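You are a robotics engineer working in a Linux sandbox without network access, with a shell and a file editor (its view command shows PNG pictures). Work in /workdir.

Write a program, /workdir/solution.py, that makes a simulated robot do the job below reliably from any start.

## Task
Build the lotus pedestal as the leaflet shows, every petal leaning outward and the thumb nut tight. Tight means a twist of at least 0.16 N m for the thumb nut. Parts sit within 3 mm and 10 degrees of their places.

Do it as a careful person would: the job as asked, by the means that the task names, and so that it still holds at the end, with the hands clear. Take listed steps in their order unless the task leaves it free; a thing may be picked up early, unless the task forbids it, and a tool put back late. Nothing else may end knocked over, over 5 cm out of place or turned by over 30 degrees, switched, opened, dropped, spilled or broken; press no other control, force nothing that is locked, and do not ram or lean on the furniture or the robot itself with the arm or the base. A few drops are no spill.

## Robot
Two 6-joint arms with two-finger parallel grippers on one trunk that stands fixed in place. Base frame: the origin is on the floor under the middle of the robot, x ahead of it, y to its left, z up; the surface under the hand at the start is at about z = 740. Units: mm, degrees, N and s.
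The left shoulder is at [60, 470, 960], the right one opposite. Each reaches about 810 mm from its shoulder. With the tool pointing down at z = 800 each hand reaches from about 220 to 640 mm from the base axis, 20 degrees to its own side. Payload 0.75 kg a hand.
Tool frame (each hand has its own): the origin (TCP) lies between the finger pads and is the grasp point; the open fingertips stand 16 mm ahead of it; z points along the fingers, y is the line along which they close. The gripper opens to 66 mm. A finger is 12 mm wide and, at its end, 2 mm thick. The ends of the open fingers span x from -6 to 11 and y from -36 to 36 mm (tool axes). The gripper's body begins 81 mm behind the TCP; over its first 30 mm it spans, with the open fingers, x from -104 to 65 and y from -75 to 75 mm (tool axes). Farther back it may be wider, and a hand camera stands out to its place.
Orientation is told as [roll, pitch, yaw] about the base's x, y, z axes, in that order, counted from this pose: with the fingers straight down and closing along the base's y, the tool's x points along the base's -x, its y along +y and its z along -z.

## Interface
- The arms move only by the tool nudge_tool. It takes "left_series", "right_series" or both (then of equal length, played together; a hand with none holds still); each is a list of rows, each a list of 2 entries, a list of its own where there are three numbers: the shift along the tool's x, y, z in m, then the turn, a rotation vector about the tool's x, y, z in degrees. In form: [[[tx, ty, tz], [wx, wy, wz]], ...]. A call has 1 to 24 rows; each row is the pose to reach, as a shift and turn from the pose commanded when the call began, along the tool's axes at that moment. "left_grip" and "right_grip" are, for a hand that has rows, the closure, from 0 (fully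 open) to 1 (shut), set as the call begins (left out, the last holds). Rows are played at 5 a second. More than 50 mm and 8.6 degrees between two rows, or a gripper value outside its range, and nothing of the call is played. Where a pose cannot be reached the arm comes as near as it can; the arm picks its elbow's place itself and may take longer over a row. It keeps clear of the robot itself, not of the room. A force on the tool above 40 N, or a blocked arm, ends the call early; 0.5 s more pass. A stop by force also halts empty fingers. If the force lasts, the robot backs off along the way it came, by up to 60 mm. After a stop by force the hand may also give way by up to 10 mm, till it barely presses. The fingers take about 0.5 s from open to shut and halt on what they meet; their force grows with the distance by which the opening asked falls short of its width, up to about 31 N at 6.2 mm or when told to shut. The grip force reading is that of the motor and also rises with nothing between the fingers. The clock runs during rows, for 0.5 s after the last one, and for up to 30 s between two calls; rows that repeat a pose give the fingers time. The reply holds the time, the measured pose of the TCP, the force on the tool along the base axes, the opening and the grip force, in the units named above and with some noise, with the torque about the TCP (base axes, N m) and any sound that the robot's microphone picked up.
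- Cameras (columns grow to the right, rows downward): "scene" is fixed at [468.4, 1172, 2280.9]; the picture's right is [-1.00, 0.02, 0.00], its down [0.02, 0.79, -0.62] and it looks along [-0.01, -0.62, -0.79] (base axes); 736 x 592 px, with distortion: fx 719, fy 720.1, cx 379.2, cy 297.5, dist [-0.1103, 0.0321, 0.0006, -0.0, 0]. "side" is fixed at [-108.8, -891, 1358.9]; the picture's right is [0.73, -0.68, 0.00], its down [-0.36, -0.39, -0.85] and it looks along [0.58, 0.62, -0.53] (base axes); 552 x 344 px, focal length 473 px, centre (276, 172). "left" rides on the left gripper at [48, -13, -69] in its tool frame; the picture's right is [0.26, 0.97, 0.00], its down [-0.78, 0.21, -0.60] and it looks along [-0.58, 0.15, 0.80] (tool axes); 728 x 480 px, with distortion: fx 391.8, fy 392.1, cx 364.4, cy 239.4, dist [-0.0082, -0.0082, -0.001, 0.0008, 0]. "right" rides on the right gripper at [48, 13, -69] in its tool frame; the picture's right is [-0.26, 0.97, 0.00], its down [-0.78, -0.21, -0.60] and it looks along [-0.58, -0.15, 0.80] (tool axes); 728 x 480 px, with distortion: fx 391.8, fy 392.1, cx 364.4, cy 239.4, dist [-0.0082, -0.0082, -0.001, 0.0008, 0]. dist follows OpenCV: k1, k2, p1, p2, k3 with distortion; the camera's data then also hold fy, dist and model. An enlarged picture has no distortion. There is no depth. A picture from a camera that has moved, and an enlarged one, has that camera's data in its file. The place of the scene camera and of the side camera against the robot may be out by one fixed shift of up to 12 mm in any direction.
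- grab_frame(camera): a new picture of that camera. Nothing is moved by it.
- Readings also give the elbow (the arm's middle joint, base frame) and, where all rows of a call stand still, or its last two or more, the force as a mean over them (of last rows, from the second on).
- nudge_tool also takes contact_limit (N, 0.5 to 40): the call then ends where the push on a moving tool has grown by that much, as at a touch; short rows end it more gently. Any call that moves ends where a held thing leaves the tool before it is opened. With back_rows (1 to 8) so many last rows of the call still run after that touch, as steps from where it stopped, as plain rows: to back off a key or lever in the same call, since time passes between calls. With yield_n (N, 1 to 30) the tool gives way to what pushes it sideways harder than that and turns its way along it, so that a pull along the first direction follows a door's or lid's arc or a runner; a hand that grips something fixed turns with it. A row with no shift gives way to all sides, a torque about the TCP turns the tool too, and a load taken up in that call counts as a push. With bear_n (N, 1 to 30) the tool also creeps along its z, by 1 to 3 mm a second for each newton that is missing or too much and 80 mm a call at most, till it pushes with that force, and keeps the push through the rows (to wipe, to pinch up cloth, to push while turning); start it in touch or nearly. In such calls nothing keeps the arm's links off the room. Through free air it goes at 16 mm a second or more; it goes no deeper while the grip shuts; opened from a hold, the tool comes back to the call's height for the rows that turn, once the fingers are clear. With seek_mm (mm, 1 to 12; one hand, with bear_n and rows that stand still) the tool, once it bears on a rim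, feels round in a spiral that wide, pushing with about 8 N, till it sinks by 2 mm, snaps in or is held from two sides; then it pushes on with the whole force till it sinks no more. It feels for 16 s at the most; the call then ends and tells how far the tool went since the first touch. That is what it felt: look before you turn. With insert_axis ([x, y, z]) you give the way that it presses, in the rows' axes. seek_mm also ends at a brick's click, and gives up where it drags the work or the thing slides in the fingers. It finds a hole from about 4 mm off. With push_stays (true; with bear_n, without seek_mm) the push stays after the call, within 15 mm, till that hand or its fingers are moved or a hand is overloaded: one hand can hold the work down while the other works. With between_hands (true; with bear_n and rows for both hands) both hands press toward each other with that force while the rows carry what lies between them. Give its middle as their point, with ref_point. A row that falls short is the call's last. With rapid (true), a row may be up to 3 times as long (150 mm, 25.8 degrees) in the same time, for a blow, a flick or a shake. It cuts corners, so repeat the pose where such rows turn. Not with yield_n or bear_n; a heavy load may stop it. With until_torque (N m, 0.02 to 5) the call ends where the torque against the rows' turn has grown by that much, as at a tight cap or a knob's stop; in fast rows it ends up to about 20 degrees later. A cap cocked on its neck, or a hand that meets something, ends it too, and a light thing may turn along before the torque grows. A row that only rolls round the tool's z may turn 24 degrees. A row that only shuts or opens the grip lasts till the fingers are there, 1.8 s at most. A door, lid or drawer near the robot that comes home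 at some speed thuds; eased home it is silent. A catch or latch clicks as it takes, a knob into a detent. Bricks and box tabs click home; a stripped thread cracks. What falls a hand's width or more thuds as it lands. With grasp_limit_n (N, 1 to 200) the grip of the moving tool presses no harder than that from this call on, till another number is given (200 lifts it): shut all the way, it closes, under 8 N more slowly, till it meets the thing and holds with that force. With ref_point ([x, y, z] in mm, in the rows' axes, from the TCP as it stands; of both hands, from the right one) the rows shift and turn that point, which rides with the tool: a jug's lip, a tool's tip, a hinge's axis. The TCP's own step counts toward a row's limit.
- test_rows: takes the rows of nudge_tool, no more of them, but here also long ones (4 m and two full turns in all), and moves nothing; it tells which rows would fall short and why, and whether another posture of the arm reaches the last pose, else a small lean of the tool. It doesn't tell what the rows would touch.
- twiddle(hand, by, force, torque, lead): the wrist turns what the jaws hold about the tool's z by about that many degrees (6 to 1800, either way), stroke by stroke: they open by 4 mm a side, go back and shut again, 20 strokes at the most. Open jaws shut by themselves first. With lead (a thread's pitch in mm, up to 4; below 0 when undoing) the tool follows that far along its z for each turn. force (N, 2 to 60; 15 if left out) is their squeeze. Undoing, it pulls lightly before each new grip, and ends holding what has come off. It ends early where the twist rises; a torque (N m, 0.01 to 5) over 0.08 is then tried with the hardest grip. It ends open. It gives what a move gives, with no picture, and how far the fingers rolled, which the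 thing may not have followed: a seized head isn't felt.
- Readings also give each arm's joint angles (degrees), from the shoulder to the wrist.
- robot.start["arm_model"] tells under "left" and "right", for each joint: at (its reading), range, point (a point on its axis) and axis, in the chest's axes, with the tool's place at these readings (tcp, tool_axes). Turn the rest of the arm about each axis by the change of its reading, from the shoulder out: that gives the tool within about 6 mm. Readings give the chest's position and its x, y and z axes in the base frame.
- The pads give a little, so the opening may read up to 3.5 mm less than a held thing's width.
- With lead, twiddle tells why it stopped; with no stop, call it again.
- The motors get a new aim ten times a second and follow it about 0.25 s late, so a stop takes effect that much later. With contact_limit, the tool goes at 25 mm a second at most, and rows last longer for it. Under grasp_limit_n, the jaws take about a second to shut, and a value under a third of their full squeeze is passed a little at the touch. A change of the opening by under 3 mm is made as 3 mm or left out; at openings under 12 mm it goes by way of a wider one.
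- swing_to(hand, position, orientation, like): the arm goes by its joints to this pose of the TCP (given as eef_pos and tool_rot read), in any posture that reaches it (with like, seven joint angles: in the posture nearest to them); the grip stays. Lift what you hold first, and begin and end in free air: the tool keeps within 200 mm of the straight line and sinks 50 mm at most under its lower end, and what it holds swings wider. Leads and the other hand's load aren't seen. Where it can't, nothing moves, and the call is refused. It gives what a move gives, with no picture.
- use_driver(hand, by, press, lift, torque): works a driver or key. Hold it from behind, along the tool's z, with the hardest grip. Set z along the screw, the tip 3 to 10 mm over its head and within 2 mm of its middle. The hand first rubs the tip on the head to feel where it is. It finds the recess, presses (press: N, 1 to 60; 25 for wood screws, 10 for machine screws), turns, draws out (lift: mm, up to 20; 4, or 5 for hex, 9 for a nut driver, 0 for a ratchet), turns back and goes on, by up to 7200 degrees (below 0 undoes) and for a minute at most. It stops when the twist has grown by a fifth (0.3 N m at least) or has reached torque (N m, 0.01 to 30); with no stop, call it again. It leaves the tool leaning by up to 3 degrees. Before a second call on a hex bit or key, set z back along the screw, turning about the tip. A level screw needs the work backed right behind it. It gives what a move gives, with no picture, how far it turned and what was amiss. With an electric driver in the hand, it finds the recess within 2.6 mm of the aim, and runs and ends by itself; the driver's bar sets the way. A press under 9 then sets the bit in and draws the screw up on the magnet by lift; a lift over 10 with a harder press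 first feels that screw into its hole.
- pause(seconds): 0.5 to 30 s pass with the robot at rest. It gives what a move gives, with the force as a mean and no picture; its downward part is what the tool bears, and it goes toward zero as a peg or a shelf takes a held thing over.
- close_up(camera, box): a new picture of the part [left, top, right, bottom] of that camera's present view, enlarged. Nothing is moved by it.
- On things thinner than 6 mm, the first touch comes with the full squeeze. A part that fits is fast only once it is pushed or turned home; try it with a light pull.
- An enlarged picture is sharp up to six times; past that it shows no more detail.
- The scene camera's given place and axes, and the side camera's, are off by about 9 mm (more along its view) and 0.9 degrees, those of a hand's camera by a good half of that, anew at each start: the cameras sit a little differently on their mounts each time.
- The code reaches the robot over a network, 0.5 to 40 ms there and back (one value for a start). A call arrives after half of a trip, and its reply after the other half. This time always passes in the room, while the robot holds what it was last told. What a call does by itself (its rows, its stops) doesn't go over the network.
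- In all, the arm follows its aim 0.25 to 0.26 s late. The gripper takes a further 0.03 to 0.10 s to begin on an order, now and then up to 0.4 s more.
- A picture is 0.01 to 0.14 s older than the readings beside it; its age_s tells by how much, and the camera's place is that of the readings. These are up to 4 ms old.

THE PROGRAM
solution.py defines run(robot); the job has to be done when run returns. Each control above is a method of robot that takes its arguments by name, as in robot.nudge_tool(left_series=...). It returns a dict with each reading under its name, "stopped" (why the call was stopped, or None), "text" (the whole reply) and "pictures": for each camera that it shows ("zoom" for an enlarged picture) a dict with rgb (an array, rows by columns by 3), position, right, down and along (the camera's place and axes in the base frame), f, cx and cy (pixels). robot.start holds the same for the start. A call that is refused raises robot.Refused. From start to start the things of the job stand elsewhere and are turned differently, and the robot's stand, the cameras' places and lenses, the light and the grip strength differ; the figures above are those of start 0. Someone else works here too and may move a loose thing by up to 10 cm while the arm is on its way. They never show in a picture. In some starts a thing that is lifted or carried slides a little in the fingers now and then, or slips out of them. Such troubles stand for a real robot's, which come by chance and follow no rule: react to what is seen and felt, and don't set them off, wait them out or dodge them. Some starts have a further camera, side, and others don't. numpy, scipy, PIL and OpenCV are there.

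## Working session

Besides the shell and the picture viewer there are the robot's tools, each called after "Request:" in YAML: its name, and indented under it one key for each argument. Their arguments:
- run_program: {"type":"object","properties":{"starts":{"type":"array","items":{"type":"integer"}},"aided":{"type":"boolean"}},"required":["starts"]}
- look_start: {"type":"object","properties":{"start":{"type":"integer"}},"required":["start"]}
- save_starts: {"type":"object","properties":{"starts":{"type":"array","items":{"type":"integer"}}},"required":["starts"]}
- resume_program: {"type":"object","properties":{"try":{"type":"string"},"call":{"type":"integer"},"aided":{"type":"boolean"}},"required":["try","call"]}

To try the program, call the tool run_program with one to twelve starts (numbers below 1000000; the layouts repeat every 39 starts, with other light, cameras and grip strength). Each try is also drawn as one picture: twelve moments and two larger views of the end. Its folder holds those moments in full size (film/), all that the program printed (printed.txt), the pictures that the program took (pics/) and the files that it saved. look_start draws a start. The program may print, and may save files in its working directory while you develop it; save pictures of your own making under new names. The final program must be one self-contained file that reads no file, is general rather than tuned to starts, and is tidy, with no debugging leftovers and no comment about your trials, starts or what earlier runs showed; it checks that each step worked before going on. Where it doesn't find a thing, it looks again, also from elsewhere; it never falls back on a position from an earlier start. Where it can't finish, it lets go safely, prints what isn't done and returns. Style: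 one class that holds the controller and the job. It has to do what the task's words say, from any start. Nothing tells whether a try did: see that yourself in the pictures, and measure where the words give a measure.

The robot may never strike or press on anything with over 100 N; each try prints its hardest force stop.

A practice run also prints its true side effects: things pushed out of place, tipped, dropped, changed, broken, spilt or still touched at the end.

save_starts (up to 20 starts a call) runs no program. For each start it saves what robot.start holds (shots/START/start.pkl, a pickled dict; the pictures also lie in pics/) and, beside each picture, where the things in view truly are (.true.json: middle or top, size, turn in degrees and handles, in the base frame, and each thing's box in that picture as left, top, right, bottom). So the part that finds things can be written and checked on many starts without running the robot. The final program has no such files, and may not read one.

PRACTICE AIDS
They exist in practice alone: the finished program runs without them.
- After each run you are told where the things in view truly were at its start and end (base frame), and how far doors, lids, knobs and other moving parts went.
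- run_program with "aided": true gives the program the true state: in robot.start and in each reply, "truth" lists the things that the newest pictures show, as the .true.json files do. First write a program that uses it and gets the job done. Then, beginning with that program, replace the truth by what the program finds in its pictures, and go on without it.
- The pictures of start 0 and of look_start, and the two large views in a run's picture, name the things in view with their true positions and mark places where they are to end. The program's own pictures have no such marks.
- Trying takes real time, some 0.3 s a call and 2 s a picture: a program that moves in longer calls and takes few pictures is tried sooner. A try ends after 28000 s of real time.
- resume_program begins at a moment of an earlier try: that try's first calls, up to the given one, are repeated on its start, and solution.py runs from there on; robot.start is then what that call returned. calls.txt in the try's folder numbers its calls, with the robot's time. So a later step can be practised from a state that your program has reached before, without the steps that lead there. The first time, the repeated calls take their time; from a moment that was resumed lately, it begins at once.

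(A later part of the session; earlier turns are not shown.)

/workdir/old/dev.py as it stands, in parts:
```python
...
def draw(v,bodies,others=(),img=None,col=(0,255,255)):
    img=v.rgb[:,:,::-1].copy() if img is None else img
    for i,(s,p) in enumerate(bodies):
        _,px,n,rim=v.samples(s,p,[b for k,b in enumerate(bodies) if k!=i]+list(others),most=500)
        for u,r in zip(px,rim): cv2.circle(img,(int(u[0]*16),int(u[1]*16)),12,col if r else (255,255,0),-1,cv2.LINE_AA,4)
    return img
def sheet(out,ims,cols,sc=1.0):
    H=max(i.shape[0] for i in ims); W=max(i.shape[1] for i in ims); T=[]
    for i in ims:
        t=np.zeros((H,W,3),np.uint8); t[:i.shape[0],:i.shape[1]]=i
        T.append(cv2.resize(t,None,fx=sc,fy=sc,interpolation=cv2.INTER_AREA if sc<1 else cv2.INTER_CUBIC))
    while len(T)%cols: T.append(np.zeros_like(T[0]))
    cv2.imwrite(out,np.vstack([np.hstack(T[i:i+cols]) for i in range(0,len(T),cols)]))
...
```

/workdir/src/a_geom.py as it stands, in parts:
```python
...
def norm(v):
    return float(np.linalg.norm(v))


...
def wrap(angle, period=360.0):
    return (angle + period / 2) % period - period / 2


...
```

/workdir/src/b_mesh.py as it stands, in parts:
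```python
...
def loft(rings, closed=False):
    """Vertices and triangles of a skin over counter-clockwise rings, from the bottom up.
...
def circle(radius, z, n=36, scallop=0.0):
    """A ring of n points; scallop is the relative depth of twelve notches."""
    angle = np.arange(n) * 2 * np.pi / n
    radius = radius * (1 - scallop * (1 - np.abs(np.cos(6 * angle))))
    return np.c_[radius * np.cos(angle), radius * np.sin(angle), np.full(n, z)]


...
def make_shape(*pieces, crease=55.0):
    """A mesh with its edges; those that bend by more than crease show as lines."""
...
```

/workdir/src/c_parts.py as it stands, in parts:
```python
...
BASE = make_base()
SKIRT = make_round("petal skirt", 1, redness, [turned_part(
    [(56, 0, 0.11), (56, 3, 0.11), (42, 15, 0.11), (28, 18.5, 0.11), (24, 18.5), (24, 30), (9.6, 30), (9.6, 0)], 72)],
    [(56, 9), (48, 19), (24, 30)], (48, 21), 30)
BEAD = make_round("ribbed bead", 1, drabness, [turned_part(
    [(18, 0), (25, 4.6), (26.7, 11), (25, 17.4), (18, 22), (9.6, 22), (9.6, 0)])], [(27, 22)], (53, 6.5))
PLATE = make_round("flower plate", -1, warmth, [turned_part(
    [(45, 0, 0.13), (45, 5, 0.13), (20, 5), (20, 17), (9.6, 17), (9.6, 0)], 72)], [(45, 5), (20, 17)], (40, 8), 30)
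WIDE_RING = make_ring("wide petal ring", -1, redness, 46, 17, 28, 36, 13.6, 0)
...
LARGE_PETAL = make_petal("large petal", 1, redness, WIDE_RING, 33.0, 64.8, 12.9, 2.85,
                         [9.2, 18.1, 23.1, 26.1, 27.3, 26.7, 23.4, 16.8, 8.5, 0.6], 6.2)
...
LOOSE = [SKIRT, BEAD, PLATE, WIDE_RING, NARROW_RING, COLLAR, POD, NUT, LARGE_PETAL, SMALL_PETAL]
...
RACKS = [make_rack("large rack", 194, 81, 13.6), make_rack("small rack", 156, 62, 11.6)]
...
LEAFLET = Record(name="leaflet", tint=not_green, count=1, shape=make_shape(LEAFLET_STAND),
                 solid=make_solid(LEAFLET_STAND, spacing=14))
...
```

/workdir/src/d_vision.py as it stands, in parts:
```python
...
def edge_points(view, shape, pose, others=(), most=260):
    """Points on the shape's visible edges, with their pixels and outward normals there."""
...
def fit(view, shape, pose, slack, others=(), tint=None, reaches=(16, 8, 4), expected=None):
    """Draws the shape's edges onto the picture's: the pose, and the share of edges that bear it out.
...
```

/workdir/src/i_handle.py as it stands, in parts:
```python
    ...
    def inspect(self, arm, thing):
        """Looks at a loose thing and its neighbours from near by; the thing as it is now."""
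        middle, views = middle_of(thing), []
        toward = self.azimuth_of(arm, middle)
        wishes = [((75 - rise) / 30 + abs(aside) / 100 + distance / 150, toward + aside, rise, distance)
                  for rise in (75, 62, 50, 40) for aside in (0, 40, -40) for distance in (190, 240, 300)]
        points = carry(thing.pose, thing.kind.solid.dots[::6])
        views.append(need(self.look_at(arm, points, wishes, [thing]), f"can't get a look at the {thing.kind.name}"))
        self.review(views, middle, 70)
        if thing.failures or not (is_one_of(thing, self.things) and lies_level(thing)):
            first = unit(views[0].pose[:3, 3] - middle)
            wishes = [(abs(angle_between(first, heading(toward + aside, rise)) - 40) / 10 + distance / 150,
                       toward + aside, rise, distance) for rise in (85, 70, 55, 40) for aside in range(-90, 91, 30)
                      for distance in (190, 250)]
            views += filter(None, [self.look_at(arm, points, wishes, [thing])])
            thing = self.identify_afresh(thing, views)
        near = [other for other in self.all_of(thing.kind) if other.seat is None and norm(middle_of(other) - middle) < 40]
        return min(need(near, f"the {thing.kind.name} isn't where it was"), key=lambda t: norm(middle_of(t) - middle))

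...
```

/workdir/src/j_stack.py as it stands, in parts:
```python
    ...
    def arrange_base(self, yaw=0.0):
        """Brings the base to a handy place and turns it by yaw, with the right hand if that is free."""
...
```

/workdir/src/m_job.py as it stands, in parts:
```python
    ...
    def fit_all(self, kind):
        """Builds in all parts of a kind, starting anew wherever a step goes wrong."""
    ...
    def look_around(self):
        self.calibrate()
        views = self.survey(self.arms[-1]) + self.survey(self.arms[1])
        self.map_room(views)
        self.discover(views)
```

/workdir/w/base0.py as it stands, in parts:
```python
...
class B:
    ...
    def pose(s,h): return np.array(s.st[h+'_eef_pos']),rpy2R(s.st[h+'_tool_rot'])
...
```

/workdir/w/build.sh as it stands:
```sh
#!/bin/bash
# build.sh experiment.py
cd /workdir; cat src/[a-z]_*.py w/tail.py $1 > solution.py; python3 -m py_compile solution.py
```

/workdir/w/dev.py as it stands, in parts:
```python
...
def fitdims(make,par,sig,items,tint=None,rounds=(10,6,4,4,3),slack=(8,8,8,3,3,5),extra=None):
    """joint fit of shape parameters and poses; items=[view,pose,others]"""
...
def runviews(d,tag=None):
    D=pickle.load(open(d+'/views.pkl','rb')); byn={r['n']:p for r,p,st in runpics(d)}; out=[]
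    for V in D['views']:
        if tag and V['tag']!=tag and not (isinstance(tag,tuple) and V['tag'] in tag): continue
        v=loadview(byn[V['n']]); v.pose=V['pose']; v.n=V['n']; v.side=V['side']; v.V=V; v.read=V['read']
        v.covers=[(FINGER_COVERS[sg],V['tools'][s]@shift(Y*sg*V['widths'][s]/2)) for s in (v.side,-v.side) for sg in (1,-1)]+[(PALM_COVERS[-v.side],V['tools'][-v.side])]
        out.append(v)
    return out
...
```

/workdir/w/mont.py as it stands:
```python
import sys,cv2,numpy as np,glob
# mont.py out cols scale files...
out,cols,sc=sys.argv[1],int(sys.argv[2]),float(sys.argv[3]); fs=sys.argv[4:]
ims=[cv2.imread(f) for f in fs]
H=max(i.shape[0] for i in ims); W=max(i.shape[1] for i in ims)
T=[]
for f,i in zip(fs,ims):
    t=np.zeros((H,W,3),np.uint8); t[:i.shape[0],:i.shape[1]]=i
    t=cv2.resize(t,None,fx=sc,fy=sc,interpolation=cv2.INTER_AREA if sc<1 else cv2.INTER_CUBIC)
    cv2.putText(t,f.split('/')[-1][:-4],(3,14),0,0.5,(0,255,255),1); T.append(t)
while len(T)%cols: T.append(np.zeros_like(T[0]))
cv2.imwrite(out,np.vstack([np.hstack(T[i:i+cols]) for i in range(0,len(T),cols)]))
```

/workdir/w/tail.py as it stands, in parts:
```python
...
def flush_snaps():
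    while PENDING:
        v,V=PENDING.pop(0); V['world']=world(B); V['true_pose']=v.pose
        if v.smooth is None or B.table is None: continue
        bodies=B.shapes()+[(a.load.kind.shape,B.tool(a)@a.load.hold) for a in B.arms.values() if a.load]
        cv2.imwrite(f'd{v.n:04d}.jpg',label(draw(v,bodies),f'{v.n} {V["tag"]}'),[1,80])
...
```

View /tmp/m.png

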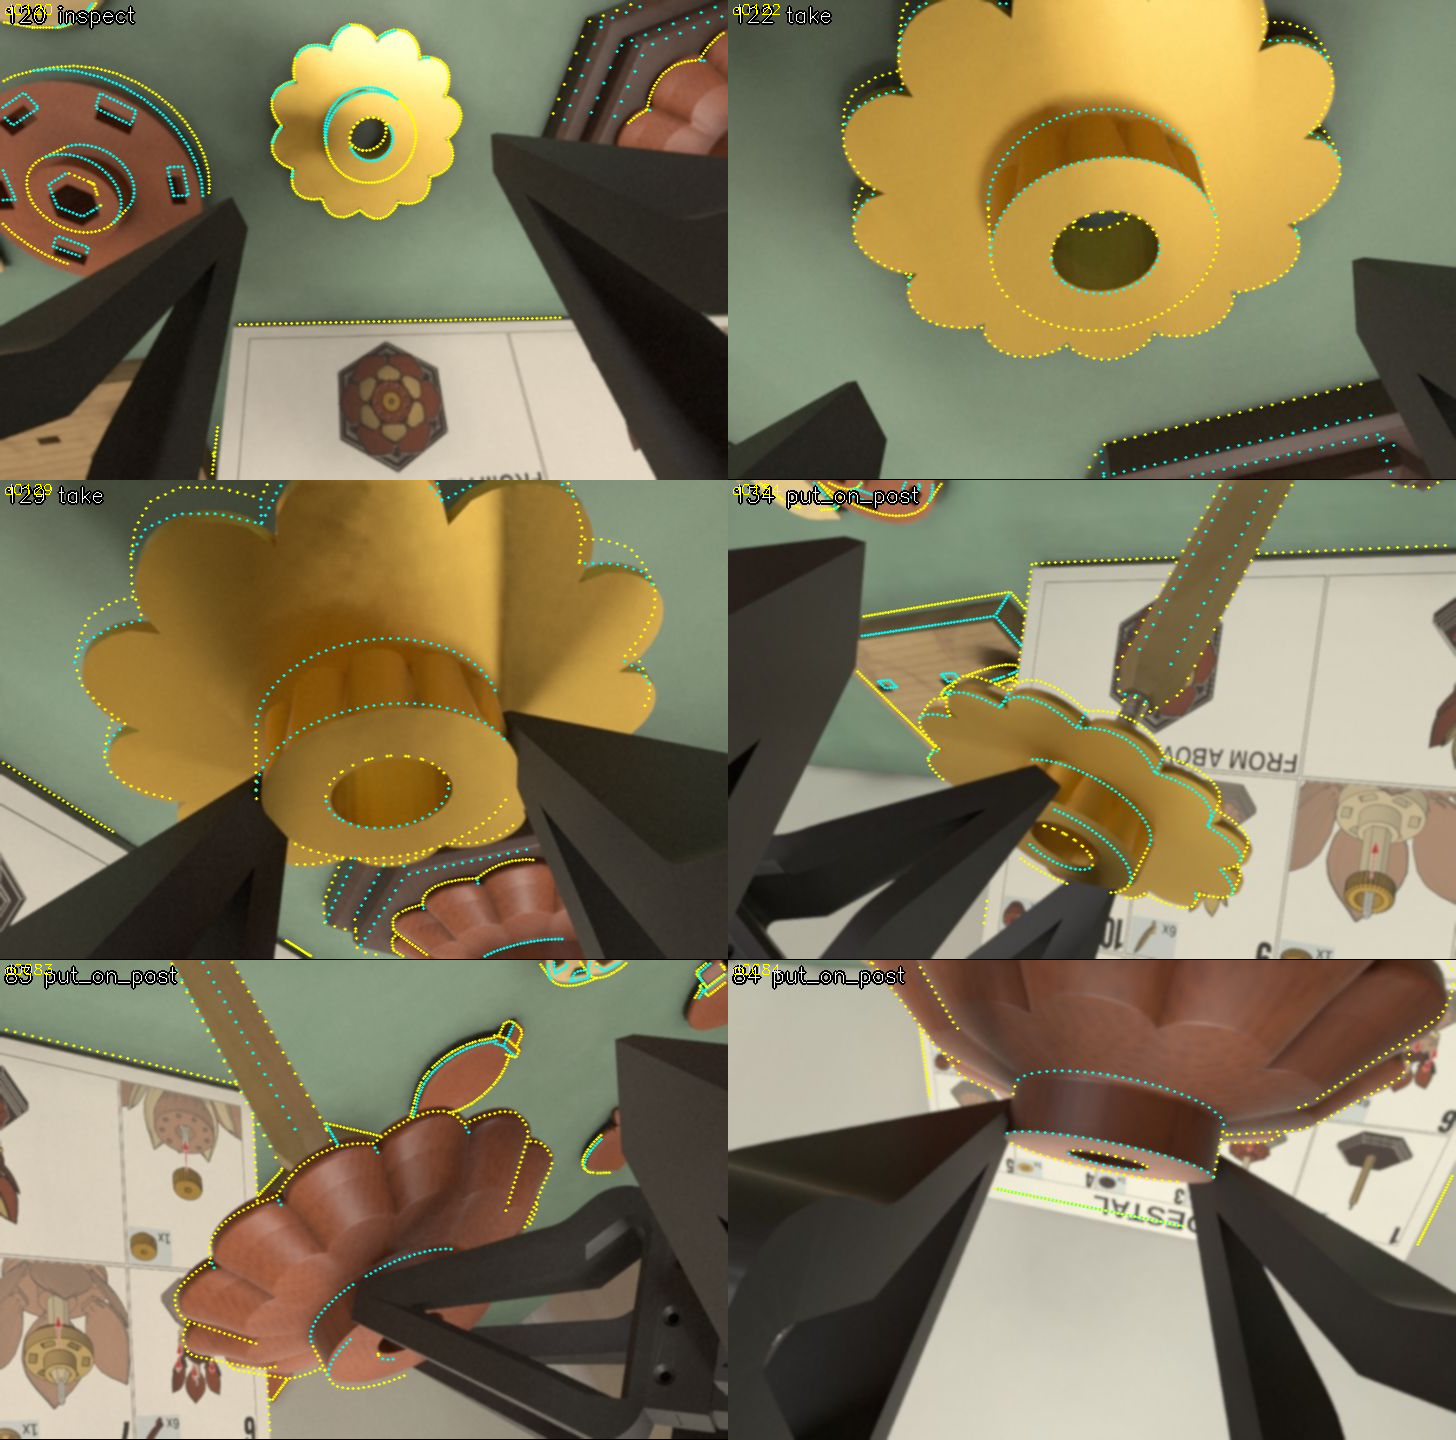

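```bash
cd /workdir; for s in 1 2 3; do echo == $s; cat runs/012_start$s/log.txt | cut -c1-150 | grep -v " add " | grep -v locate_base | tail -n +4| head -64; done
```

```text
== 1
[68 114s] > fetch petal skirt
[68 114s]  > inspect left petal skirt@[470.8 260.4 737.9]
[70 146s]  plan_hub_grasp left -> {width=48 style=(52,0) cost=1.65 opening=62 room=10.00}
[70 146s]  > take left petal skirt@[471.1 260.3 739.8] {width=48 style=(52,0) cost=1.65 opening=62 room=10.00}
[75 154s]   settle left -> 1.00
[77 156s]   settle left -> 2.18
[78 157s]   grip left -> 47.40
[80 159s]   measure_load left -> 0.65 [-1.6 0.8 -1.1 0.2 -0.1 -0.1]
[80 159s] > put_on_post left
[86 165s]  true_view view85 -> 0.95
[86 165s]  true_view view86 -> 0.00
[86 165s]  measure_load left -> 0.70 [0.6 -0.2 0.8 -0.1 0.0 -0.1]
[90 169s]  settle left -> 0.52
[91 171s]  lower left -> -2.28
[92 174s]  lower left -> 0.27
[93 175s]  grip left -> 59.40
[94 177s]  > confirm_seated right petal skirt [0.0 0.0 26.0 0.0 0.0 -36.0]
[95 177s]   true_view view95 -> 0.79
[95 177s] > fetch ribbed bead
[95 177s]  > inspect left ribbed bead@[346.3 279.9 737.9]
[99 183s]   identify_afresh ribbed bead@[346.3 279.9 737.9] -> ribbed bead@[347.6 279.0 738.1]
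[99 183s]  plan_hub_grasp left -> {width=53 style=(45,0) cost=1.53 opening=66 room=10.00}
[99 183s]  > take left ribbed bead@[347.6 279.0 738.1] {width=53 style=(45,0) cost=1.53 opening=66 room=10.00}
[103 192s]   settle left -> 1.28
[104 193s]   settle left -> 0.53
[105 194s]   grip left -> 53.00
[107 196s]   measure_load left -> 0.69 [-0.2 0.2 -1.4 -0.3 0.7 -0.0]
[107 196s] > put_on_post left
[113 200s]  true_view view112 -> 0.87
[113 200s]  true_view view113 -> 0.62
[113 200s]  measure_load left -> 0.79 [0.5 0.6 -0.0 1.3 0.3 1.6]
[115 202s]  settle left -> 0.75
[116 204s]  lower left -> -1.18
[117 207s]  lower left -> 1.17
[118 208s]  grip left -> 65.00
[119 210s]  > confirm_seated right ribbed bead [0.0 0.0 56.0 0.0 0.0 12.0]
[120 210s]   true_view view120 -> 0.76
[120 210s] > fetch flower plate
[120 210s]  > inspect right flower plate@[469.8 -141.3 738.9]
[122 212s]  plan_hub_grasp right -> {width=40 style=(35,0) cost=0.75 opening=54 room=10.00}
[122 212s]  > take right flower plate@[471.5 -145.2 740.4] {width=40 style=(35,0) cost=0.75 opening=54 room=10.00}
[124 216s]   !! take RuntimeError("the flower plate isn't where it was")
[124 216s] > fetch flower plate
[124 216s]  > inspect right flower plate@[471.5 -145.2 740.4]
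[128 221s]   identify_afresh flower plate@[471.6 -145.1 740.9] -> flower plate@[471.6 -145.1 740.9]
[128 221s]  plan_hub_grasp right -> {width=40 style=(35,0) cost=0.75 opening=54 room=10.00}
[128 221s]  > take right flower plate@[471.6 -145.1 740.9] {width=40 style=(35,0) cost=0.75 opening=54 room=10.00}
[130 225s]   !! take RuntimeError("the flower plate isn't where it was")
[130 225s] > fetch flower plate
[130 225s]  > inspect right flower plate@[471.6 -145.1 740.9]
[134 231s]   identify_afresh flower plate@[471.7 -144.5 740.3] -> flower plate@[471.7 -144.5 740.3]
[134 231s]  plan_hub_grasp right -> {width=40 style=(35,0) cost=0.75 opening=54 room=10.00}
[134 231s]  > take right flower plate@[471.7 -144.5 740.3] {width=40 style=(35,0) cost=0.75 opening=54 room=10.00}
[136 235s]   !! take RuntimeError("the flower plate isn't where it was")
[136 235s] > fetch flower plate
[136 235s]  > inspect right flower plate@[471.7 -144.5 740.3]
[140 241s]   identify_afresh flower plate@[471.8 -144.3 740.0] -> flower plate@[471.8 -144.3 740.0]
[140 241s]  plan_hub_grasp right -> {width=40 style=(35,0) cost=0.75 opening=54 room=10.00}
[140 241s]  > take right flower plate@[471.8 -144.3 740.0] {width=40 style=(35,0) cost=0.75 opening=54 room=10.00}
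[142 245s]   !! take RuntimeError("the flower plate isn't where it was")
[142 245s] > fetch flower plate
[142 245s]  > inspect right flower plate@[471.8 -144.3 740.0]
[146 251s]   identify_afresh flower plate@[471.4 -145.0 740.9] -> flower plate@[471.4 -145.0 740.9]
[146 251s]  plan_hub_grasp right -> {width=40 style=(35,0) cost=0.75 opening=54 room=10.00}
== 2
[68 112s] > fetch petal skirt
[68 112s]  > inspect left petal skirt@[397.9 85.9 738.5]
[70 140s]  plan_hub_grasp left -> {width=48 style=(52,0) cost=1.71 opening=62 room=10.00}
[70 140s]  > take left petal skirt@[398.4 83.2 740.3] {width=48 style=(52,0) cost=1.71 opening=62 room=10.00}
[75 148s]   settle left -> 1.07
[76 149s]   settle left -> 0.98
[77 150s]   grip left -> 47.10
[79 152s]   measure_load left -> 0.75 [-0.0 -0.5 -0.9 0.4 -0.2 0.2]
[79 152s] > put_on_post left
[85 158s]  true_view view84 -> 0.66
[85 158s]  true_view view85 -> 0.00
[85 158s]  measure_load left -> 0.72 [0.3 -0.2 -0.1 -0.9 0.2 -0.7]
[89 161s]  settle left -> 1.55
[90 163s]  lower left -> -3.59
[91 166s]  lower left -> -0.57
[92 168s]  grip left -> 59.00
[93 169s]  > confirm_seated right petal skirt [0.0 0.0 26.0 0.0 0.0 -48.0]
[94 169s]   true_view view94 -> 0.65
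[94 169s] > fetch ribbed bead
[94 169s]  > inspect left ribbed bead@[401.9 202.9 739.9]
[98 175s]   identify_afresh ribbed bead@[401.9 202.9 739.9] -> ribbed bead@[402.8 202.2 739.2]
[98 175s]  plan_hub_grasp left -> {width=53 style=(45,0) cost=1.40 opening=66 room=10.00}
[98 175s]  > take left ribbed bead@[402.8 202.2 739.2] {width=53 style=(45,0) cost=1.40 opening=66 room=10.00}
[101 182s]   settle left -> 0.85
[102 183s]   settle left -> 0.82
[103 184s]   grip left -> 52.50
[105 186s]   measure_load left -> 0.72 [-0.1 -0.2 -0.8 -1.3 0.2 -1.1]
[105 186s] > put_on_post left
[111 191s]  true_view view110 -> 0.62
[111 191s]  true_view view111 -> 0.27
[111 191s]  measure_load left -> 0.83 [0.5 -0.6 1.5 -1.9 3.9 -2.1]
[113 193s]  settle left -> 0.32
[114 195s]  lower left -> -3.86
[115 198s]  lower left -> -0.32
[116 200s]  grip left -> 65.00
[117 202s]  > confirm_seated right ribbed bead [0.0 0.0 56.0 0.0 0.0 -84.0]
[118 202s]   true_view view118 -> 0.67
[118 202s] > fetch flower plate
[118 202s]  > inspect right flower plate@[395.3 -267.9 742.0]
[120 204s]  plan_hub_grasp right -> {width=40 style=(35,0) cost=0.93 opening=54 room=10.00}
[120 204s]  > take right flower plate@[395.4 -268.3 742.0] {width=40 style=(35,0) cost=0.93 opening=54 room=10.00}
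[122 209s]   !! take RuntimeError("the flower plate isn't where it was")
[122 209s] > fetch flower plate
[122 209s]  > inspect right flower plate@[395.4 -268.3 742.0]
[126 214s]   identify_afresh flower plate@[395.3 -268.1 742.3] -> flower plate@[395.3 -268.1 742.3]
[126 214s]  plan_hub_grasp right -> {width=40 style=(35,0) cost=0.93 opening=54 room=10.00}
[126 214s]  > take right flower plate@[395.3 -268.1 742.3] {width=40 style=(35,0) cost=0.93 opening=54 room=10.00}
[128 221s]   !! take RuntimeError("the flower plate isn't where it was")
[128 221s] > fetch flower plate
[128 221s]  > inspect right flower plate@[395.3 -268.1 742.3]
[132 227s]   identify_afresh flower plate@[396.5 -268.9 741.8] -> flower plate@[396.5 -268.9 741.8]
[132 227s]  plan_hub_grasp right -> {width=40 style=(35,0) cost=0.93 opening=54 room=10.00}
[132 227s]  > take right flower plate@[396.5 -268.9 741.8] {width=40 style=(35,0) cost=0.93 opening=54 room=10.00}
[134 234s]   !! take RuntimeError("the flower plate isn't where it was")
[134 234s] > fetch flower plate
[134 234s]  > inspect right flower plate@[396.5 -268.9 741.8]
[138 240s]   identify_afresh flower plate@[394.8 -268.1 741.4] -> flower plate@[394.8 -268.1 741.4]
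[138 240s]  plan_hub_grasp right -> {width=40 style=(35,0) cost=0.93 opening=54 room=10.00}
[138 240s]  > take right flower plate@[394.8 -268.1 741.4] {width=40 style=(35,0) cost=0.93 opening=54 room=10.00}
[140 248s]   !! take RuntimeError("the flower plate isn't where it was")
[140 248s] > fetch flower plate
[140 248s]  > inspect right flower plate@[394.8 -268.1 741.4]
[144 254s]   identify_afresh flower plate@[395.3 -268.3 741.7] -> flower plate@[395.3 -268.3 741.7]
[144 254s]  plan_hub_grasp right -> {width=40 style=(35,0) cost=0.93 opening=54 room=10.00}
== 3
[68 113s] > fetch petal skirt
[68 113s]  > inspect left petal skirt@[307.7 304.3 739.2]
[70 136s]  plan_hub_grasp left -> {width=48 style=(52,180) cost=1.35 opening=62 room=6.22}
[70 136s]  > take left petal skirt@[308.8 301.6 740.1] {width=48 style=(52,180) cost=1.35 opening=62 room=6.22}
[74 141s]   settle left -> 0.35
[75 142s]   settle left -> 0.98
[76 144s]   grip left -> 46.40
[78 145s]   measure_load left -> 0.74 [0.3 0.3 -1.7 -0.5 -0.2 0.4]
[78 145s] > put_on_post left
[85 154s]  true_view view84 -> 0.92
[85 154s]  true_view view85 -> 0.88
[85 154s]  measure_load left -> 0.72 [0.2 0.5 -0.2 0.1 -0.1 -0.2]
[89 158s]  settle left -> 1.79
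[90 160s]  lower left -> -2.47
[91 162s]  lower left -> 0.88
[92 165s]  grip left -> 58.50
[93 166s]  > confirm_seated right petal skirt [0.0 0.0 26.0 0.0 0.0 -132.0]
[94 166s]   true_view view94 -> 0.72
[94 166s] > fetch ribbed bead
[94 166s]  > inspect left ribbed bead@[305.2 445.7 737.7]
[94 166s]   !! inspect RuntimeError("can't get a look at the ribbed bead")
[94 166s] > fetch ribbed bead
[94 166s]  > inspect left ribbed bead@[305.2 445.7 737.7]
[94 166s]   !! inspect RuntimeError("can't get a look at the ribbed bead")
[94 166s] > fetch ribbed bead
[94 166s]  > inspect left ribbed bead@[305.2 445.7 737.7]
[94 166s]   !! inspect RuntimeError("can't get a look at the ribbed bead")
[94 166s] > fetch ribbed bead
[94 166s]  > inspect left ribbed bead@[305.2 445.7 737.7]
[94 166s]   !! inspect RuntimeError("can't get a look at the ribbed bead")
[94 166s] > fetch ribbed bead
[94 166s]  > inspect left ribbed bead@[305.2 445.7 737.7]
[94 166s]   !! inspect RuntimeError("can't get a look at the ribbed bead")
```

```bash
cd /workdir; cat w/m_round.py; cat w/draw.py; cd runs; python3 ../w/mont.py /tmp/m.png 2 1 012_start1/d0124.jpg 012_start2/d0122.jpg 012_start0/d0100.jpg 012_start0/d0072.jpg
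```

```text
exec(open('/workdir/w/dev.py').read())
def lobed(radius,z,lobes,depth,n=72):
    ring=circle(radius,z,n); a=np.arange(n)*2*np.pi/n
    ring[:,:2]*=(1-depth*(1-np.abs(np.cos(lobes*a/2))))[:,None]; return ring
def ring(p,yaw):
    R,h,rh,H,af,rs,w,d=p
    body=loft([circle(R,0),circle(R,h),circle(rh,h),circle(rh,H),hexagon(af,H,36,yaw),hexagon(af,0,36,yaw)],closed=True)
    return Shape(body,*[patch(carry(turn(Z*60*k),rectangle(d,w,h+0.02)+X*rs)) for k in range(6)])
M={
'petal skirt':(lambda p:Shape(loft([lobed(p[0],0,12,p[1]),lobed(p[0],p[2],12,p[1]),lobed(p[3],p[4],12,p[1]),lobed(p[5],p[6],12,p[1]),circle(p[7],p[6],72),circle(p[7],p[8],72),circle(p[9],p[8],72),circle(p[9],0,72)],True),crease=62),[56,.12,3,42,16,28,22,24,30,10],[.3,.05,2,3,3,2,2,2,.3,1],30),
'ribbed bead':(lambda p:Shape(loft([circle(p[0],0),circle(p[1],p[2]),circle(p[3],11),circle(p[1],22-p[2]),circle(p[0],22),circle(p[4],22),circle(p[4],0)],True),crease=62),[18,24,4.5,26.5,10],[2,2,1,1,1],0),
'flower plate':(lambda p:Shape(loft([lobed(p[0],0,12,p[1]),lobed(p[0],p[2],12,p[1]),circle(p[3],p[2],72),circle(p[3],p[4],72),circle(p[5],p[4],72),circle(p[5],0,72)],True),crease=62),[45,.16,4,20,17,10],[.3,.05,2,2,.3,1],30),
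'wide petal ring':(lambda p:ring(p,0),[46,12,17,28,17,36,14,7],[.2,2,2,.3,1,2,1,1],60),
'narrow petal ring':(lambda p:ring(p,30),[30,12,14,26,17,22.5,11.5,6.2],[.2,2,2,.3,1,2,1,1],60),
'stamen collar':(lambda p:Shape(loft([circle(p[0],0),circle(p[0],p[1]),circle(p[2],p[3]),circle(p[4],p[3]),circle(p[4],0)],True),crease=62),[16.7,9,13,12,10],[.5,1,2,.3,1],0),
'seed pod':(lambda p:Shape(loft([circle(p[0],0),circle(p[1],p[2]),circle(p[3],p[4]),circle(p[3],p[5]),circle(p[6],p[5]),circle(p[6],0)],True),crease=62),[15,24,15,29,28,32,10],[3,3,3,.3,2,.5,1],0),
}
if __name__=='__main__':
  items={}
  for r,p,st in runpics('/workdir/runs/009_start26'):
    if 'name' not in r: continue
    n=r['name']; t=[t for t in things(st)+things(r if 'truth' in r else st) if t['name']==n][0]; make,par,sig,per=M[n]; S=make(par)
    v=loadview(p); best=None
    for yaw in (np.arange(0,per,per/6) if per else [0]):
        P1,sc=v.slide(S,upright([*t['centre'][:2],740],yaw),22); f=v.fit(S,P1,[20,20,20,4,4,6],reaches=(24,12,6))
        if best is None or f.support>best.support: best=f
    items.setdefault(n,[]).append([v,best.pose,()])
  ims=[]
  for n,it in items.items():
    make,par,sig,per=M[n]
    par,sd,sup=fitdims(make,par,sig,it,rounds=(20,14,10,6,4,4),slack=(20,20,20,4,4,6)); print(n,par,sd,sup)
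    ims+=[draw(v,[(make(par),p)]) for v,p,_ in it]
  sheet('/workdir/w/a.png',ims,5,0.54)
np.set_printoptions(precision=2,suppress=True,linewidth=160)
def bgr(v,gamma=0.8): return np.ascontiguousarray((255*(np.clip(v.smooth[:,:,::-1],0,255)/255)**gamma).astype(np.uint8))
def draw(v,bodies,others=(),img=None,col=(0,255,255)):
    img=bgr(v) if img is None else img
    for i,(s,p) in enumerate(bodies):
        m=edge_points(v,s,p,[b for k,b in enumerate(bodies) if k!=i]+list(others),most=300)
        for u,r in zip(m.pixels,m.rim): cv2.circle(img,(int(u[0]*16),int(u[1]*16)),14,col if r else (255,255,0),-1,cv2.LINE_AA,4)
    return img
def sheet(out,ims,cols,sc=1.0):
    H=max(i.shape[0] for i in ims); W=max(i.shape[1] for i in ims); T=[]
    for i in ims:
        t=np.zeros((H,W,3),np.uint8); t[:i.shape[0],:i.shape[1]]=i
        T.append(cv2.resize(t,None,fx=sc,fy=sc,interpolation=cv2.INTER_AREA if sc<1 else cv2.INTER_CUBIC))
    while len(T)%cols: T.append(np.zeros_like(T[0]))
    cv2.imwrite(out,np.vstack([np.hstack(T[i:i+cols]) for i in range(0,len(T),cols)]))
def label(img,t,y=22,sc=0.7):
    cv2.putText(img,t,(4,y),0,sc,(0,0,0),4); cv2.putText(img,t,(4,y),0,sc,(255,255,255),1); return img
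def things(r): t=r['truth']; return t['things'] if isinstance(t,dict) else t
```

View /tmp/m.png

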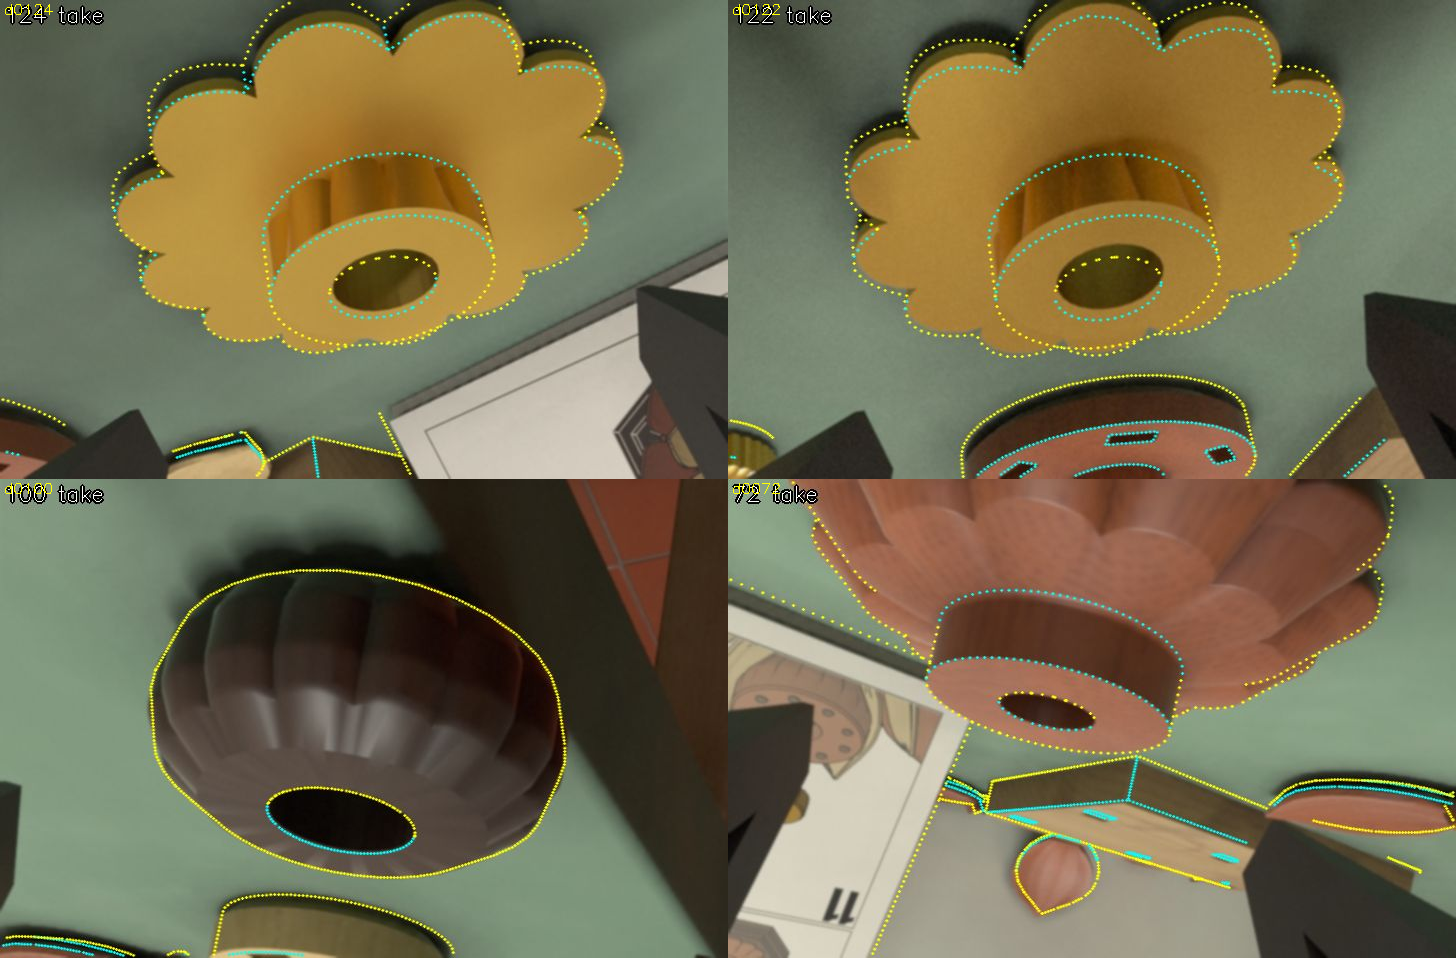

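```bash
cd /workdir; cat > w/refit.py <<'EOF'
exec(open('/workdir/w/dev.py').read())
KINDS={k.name:k for k in [BASE,LEAFLET,*RACKS,*LOOSE]}
def items_of(dirs,name,maxdist=230,tags=None,minshare=0.4):
    out=[]
    for d in dirs:
        for v in runviews(d):
            W=v.V.get('world')
            if not W or (tags and v.V['tag'] not in tags): continue
            v.pose=v.V['true_pose']
            bodies=[(n,p) for n,p,s in W['things']]+[(l[0],v.V['tools'][s]@l[1]) for s,l in W['loads'].items()]
            for i,(n,p) in enumerate(bodies):
                if n!=name or norm(p[:3,3]-v.pose[:3,3])>maxdist: continue
                oth=[(KINDS[m].shape,q) for k,(m,q) in enumerate(bodies) if k!=i and norm(q[:3,3]-v.pose[:3,3])<400]
                m=edge_points(v,KINDS[n].shape,p,oth)
                if m.share>minshare and m.length>500: out.append([v,p,oth])
    return out
def arcs(radius,z,depth,n=72):
    a=wrap(np.arange(n)*360/n,30)/15
    r=radius*(1-depth*(0.7*a**2+0.3*a**4)); t=np.arange(n)*2*np.pi/n
    return np.c_[r*np.cos(t),r*np.sin(t),np.full(n,z)]
EOF
cat > /tmp/a.py <<'EOF'
exec(open('/workdir/w/refit.py').read())
it=items_of(['runs/012_start%d'%s for s in (0,1,2)],'flower plate',200)
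it=it[::2][:16]; print(len(it))
for nm,f in (('cos',lambda r,z,d:circle(r,z,72,d)),('arcs',arcs)):
    make=lambda p:make_shape(loft([f(p[0],0,p[1]),f(p[0],p[2],p[1]),circle(p[3],p[2],72),circle(p[3],p[4],72),circle(p[5],p[4],72),circle(p[5],0,72)],True),crease=62)
    I=[list(x) for x in it]
    par,sd,sup=fitdims(make,[45,.13,3.5,20,17,9.6],[.2,.03,1,1,.2,.5],I,rounds=(20,14,10,6,4,4),slack=(3,3,3,2,2,3)); print(nm,par,sd,sup)
print([round(fit(v,make(par),p,[1,1,1,1,1,1],o,warmth,(4,)).support,2) for v,p,o in I])
print([round(fit(v,make(par),p,[1,1,1,1,1,1],o,None,(4,)).support,2) for v,p,o in I])
sheet('/tmp/m.png',[draw(v,[(make(par),p)],o) for v,p,o in I[:6]],3,0.7)
EOF
python3 /tmp/a.py
```

```text
16
cos [45.13  0.12  5.31 19.93 16.27  9.53] [0.14 0.   0.04 0.06 0.06 0.03] [0.79 0.6  0.62 0.62 0.63 0.76 0.85 0.64 0.75 0.85 0.63 0.65 0.74 0.83 0.64 0.73]
arcs [45.06  0.14  5.29 19.97 16.26  9.55] [0.14 0.   0.04 0.06 0.06 0.03] [0.82 0.61 0.64 0.63 0.66 0.78 0.87 0.66 0.78 0.88 0.66 0.66 0.76 0.86 0.65 0.75]
[0.82, 0.69, 0.71, 0.71, 0.67, 0.76, 0.86, 0.68, 0.75, 0.86, 0.68, 0.67, 0.75, 0.85, 0.67, 0.75]
[0.82, 0.7, 0.73, 0.73, 0.71, 0.78, 0.87, 0.72, 0.77, 0.87, 0.71, 0.72, 0.75, 0.86, 0.71, 0.75]
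```

View /tmp/m.png

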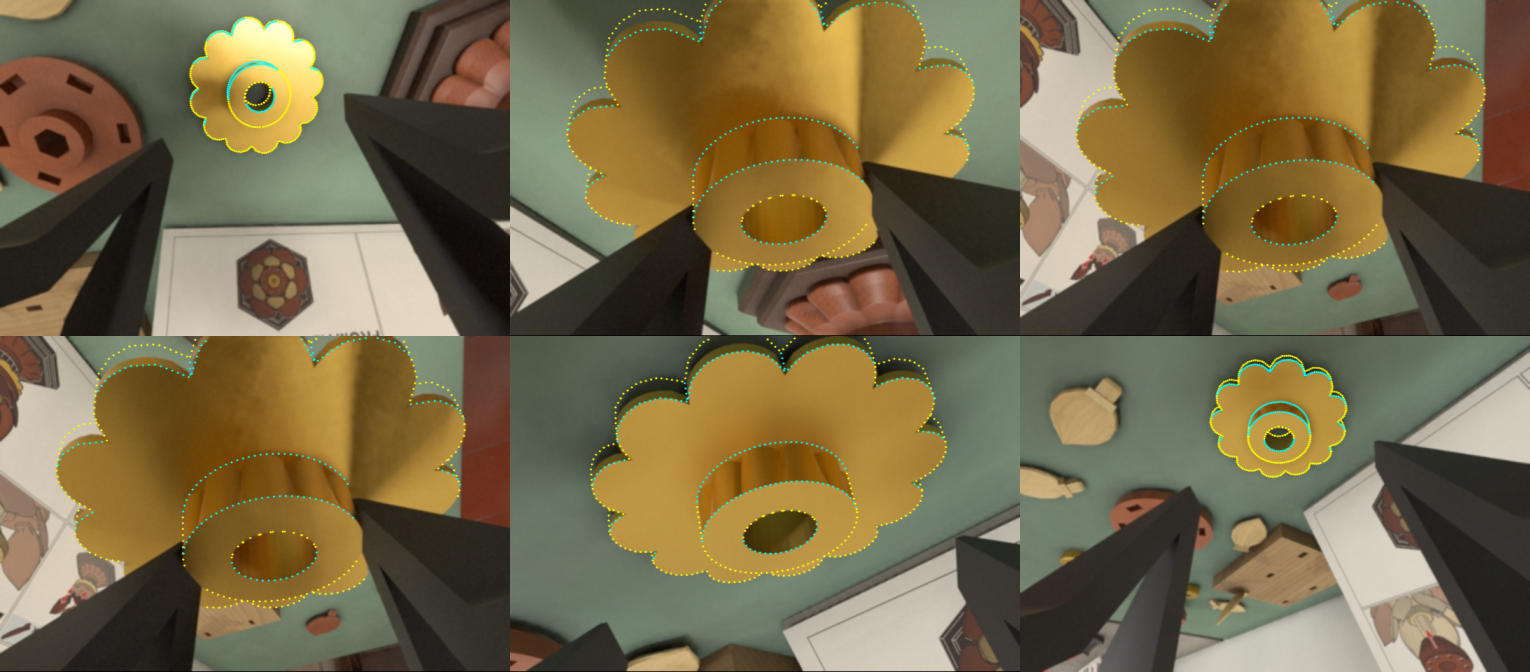

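```bash
cd /workdir; cat > /tmp/a.py <<'EOF'
exec(open('/workdir/w/refit.py').read())
it=items_of(['runs/012_start%d'%s for s in (0,1,2)],'flower plate',420)
it=it[:14]+it[14::4][:10]; print(len(it))
f=arcs
make=lambda p:make_shape(loft([f(p[6],0,p[1]),f(p[0],p[7],p[1]),f(p[0],p[2],p[1]),circle(p[3],p[2],72),circle(p[3],p[4],72),circle(p[5],p[4],72),circle(p[5],0,72)],True),crease=62)
I=[list(x) for x in it]
par,sd,sup=fitdims(make,[45,.14,6,20,17,9.6,38,3.3],[.2,.03,1,1,.02,.5,5,1],I,rounds=(14,10,6,4,4),slack=(3,3,3,2,2,3)); print(par,sd,sup)
print([round(fit(v,make(par),p,[1,1,1,1,1,1],o,warmth,(4,)).support,2) for v,p,o in I])
sheet('/tmp/m.png',[draw(v,[(make(par),p)],o) for v,p,o in I[1:7]],3,0.7)
it=items_of(['runs/012_start%d'%s for s in (0,1,2,3)],'petal skirt',330,('take','put_on_post'))[:20]
make=lambda p:make_shape(loft([f(p[0],0,p[1]),f(p[0],p[2],p[1]),f(p[3],p[4],p[1]),f(p[5],p[6],p[1]),circle(p[7],p[6],72),circle(p[7],p[8],72),circle(p[9],p[8],72),circle(p[9],0,72)],True),crease=62)
I=[list(x) for x in it]
par,sd,sup=fitdims(make,[56,.12,3,46,12,35,18,24,30,9.6],[.3,.05,2,3,3,2,2,2,.1,1],I,rounds=(20,14,10,6,4,4),slack=(3,3,3,2,2,3)); print(par,sd,sup)
print([round(fit(v,make(par),p,[1,1,1,1,1,1],o,redness,(4,)).support,2) for v,p,o in I])
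sheet('/tmp/m2.png',[draw(v,[(make(par),p)],o) for v,p,o in I[0:6]],3,0.7)
EOF
python3 /tmp/a.py; python3 w/mont.py /tmp/m3.png 1 1 /tmp/m.png /tmp/m2.png
```

```text
22
[45.04  0.14  6.01 19.97 17.    9.56 35.35  4.04] [0.1  0.   0.03 0.05 0.02 0.03 0.29 0.04] [0.83 0.69 0.72 0.84 0.75 0.81 0.81 0.84 0.74 0.81 0.81 0.85 0.74 0.8  0.81 0.74 0.89 0.84 0.72 0.8  0.7  0.87]
[0.83, 0.73, 0.8, 0.85, 0.81, 0.81, 0.81, 0.85, 0.82, 0.8, 0.8, 0.85, 0.81, 0.8, 0.8, 0.79, 0.88, 0.83, 0.78, 0.79, 0.75, 0.86]
[55.73  0.11  3.93 41.75 15.12 27.95 18.89 24.08 29.99  9.59] [0.14 0.   0.07 0.15 0.09 0.35 0.06 0.06 0.07 0.03] [0.85 0.8  0.82 0.77 0.86 0.81 0.86 0.83 0.87 0.86 0.85]
[0.85, 0.8, 0.84, 0.66, 0.85, 0.65, 0.87, 0.83, 0.86, 0.84, 0.8]
```

View /tmp/m3.png

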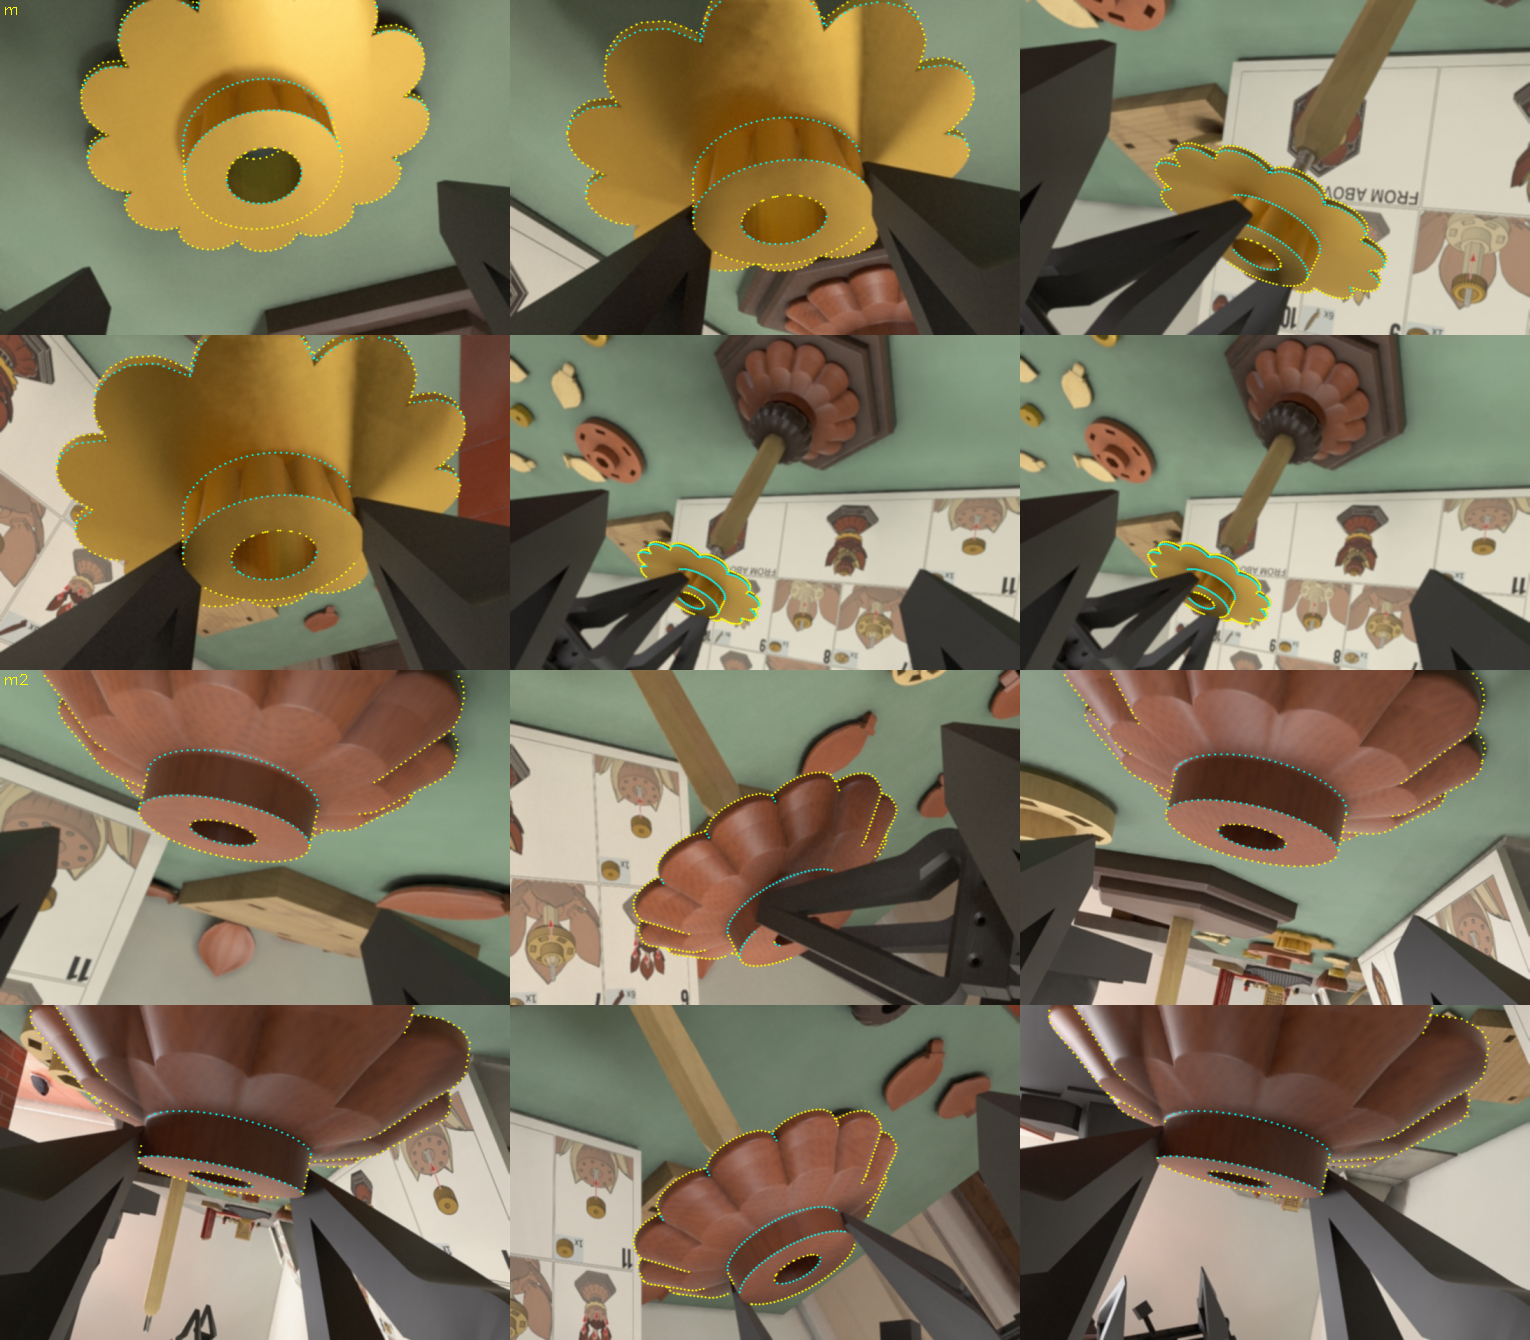

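```bash
cd /workdir; python3 - <<'EOF'
import re
def sub(f,a,b,n=1):
    s=open(f).read(); assert s.count(a)>=1,(f,a); open(f,'w').write(s.replace(a,b) if n==0 else s.replace(a,b,n))
sub('src/b_mesh.py','''    radius = radius * (1 - scallop * (1 - np.abs(np.cos(6 * angle))))
''','''    aside = wrap(np.degrees(angle), 30) / 15
    radius = radius * (1 - scallop * (0.7 * aside ** 2 + 0.3 * aside ** 4))
''')
sub('src/c_parts.py','[(56, 0, 0.11), (56, 3, 0.11), (42, 15, 0.11), (28, 18.5, 0.11), (24, 18.5), (24, 30)','[(55.8, 0, 0.11), (55.8, 4, 0.11), (42, 15, 0.11), (28, 19, 0.11), (24, 19), (24, 30)')
sub('src/c_parts.py','[(45, 0, 0.13), (45, 5, 0.13), (20, 5), (20, 17), (9.6, 17), (9.6, 0)], 72)], [(45, 5), (20, 17)], (40, 8), 30)','[(35, 0, 0.14), (45, 4, 0.14), (45, 6, 0.14), (20, 6), (20, 17), (9.6, 17), (9.6, 0)], 72)],\n    [(45, 6), (20, 17)], (40, 8.5), 30)')
sub('src/i_handle.py','''for rise in (75, 62, 50, 40) for aside in (0, 40, -40) for distance in (190, 240, 300)]''','''for rise in (75, 62, 50, 40) for aside in (0, 40, -40, 90, -90, 180) for distance in (190, 240, 300)]''')
sub('src/i_handle.py','''for aside in range(-90, 91, 30)
''','''for aside in range(-180, 180, 30)
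''')
EOF
cat > w/sub.py <<'EOF'
def sub(f,a,b):
    f='/workdir/'+f; s=open(f).read(); assert s.count(a)==1,(f,a,s.count(a)); open(f,'w').write(s.replace(a,b))
def between_marks(f,a,b,new):
    """replace from the start of a up to (not including) b"""
    f='/workdir/'+f; s=open(f).read(); assert s.count(a)==1,(f,a,s.count(a)); i=s.index(a); j=s.index(b,i+1) if b else len(s); open(f,'w').write(s[:i]+new+s[j:])
EOF
cat > w/x3.py <<'EOF'
PATIENCE=7
def experiment(b):
    b.look_around()
    for kind in (SKIRT,BEAD,PLATE,WIDE_RING): b.fit_all(kind)
    b.arrange_base()
    b.fit_all(LARGE_PETAL)
EOF
cat > w/lg.sh <<'EOF'
#!/bin/bash
# lg.sh rundir fromcall [lines]
awk -v f=${2:-0} '{n=substr($1,2)+0; if(n>=f||$1!~/^\[/) print}' /workdir/runs/$1/log.txt | grep -v " add " | grep -v "> locate_base" | cut -c1-150 | head -${3:-70}
EOF
chmod +x w/lg.sh; w/build.sh w/x3.py
```

```text
(no output)
```

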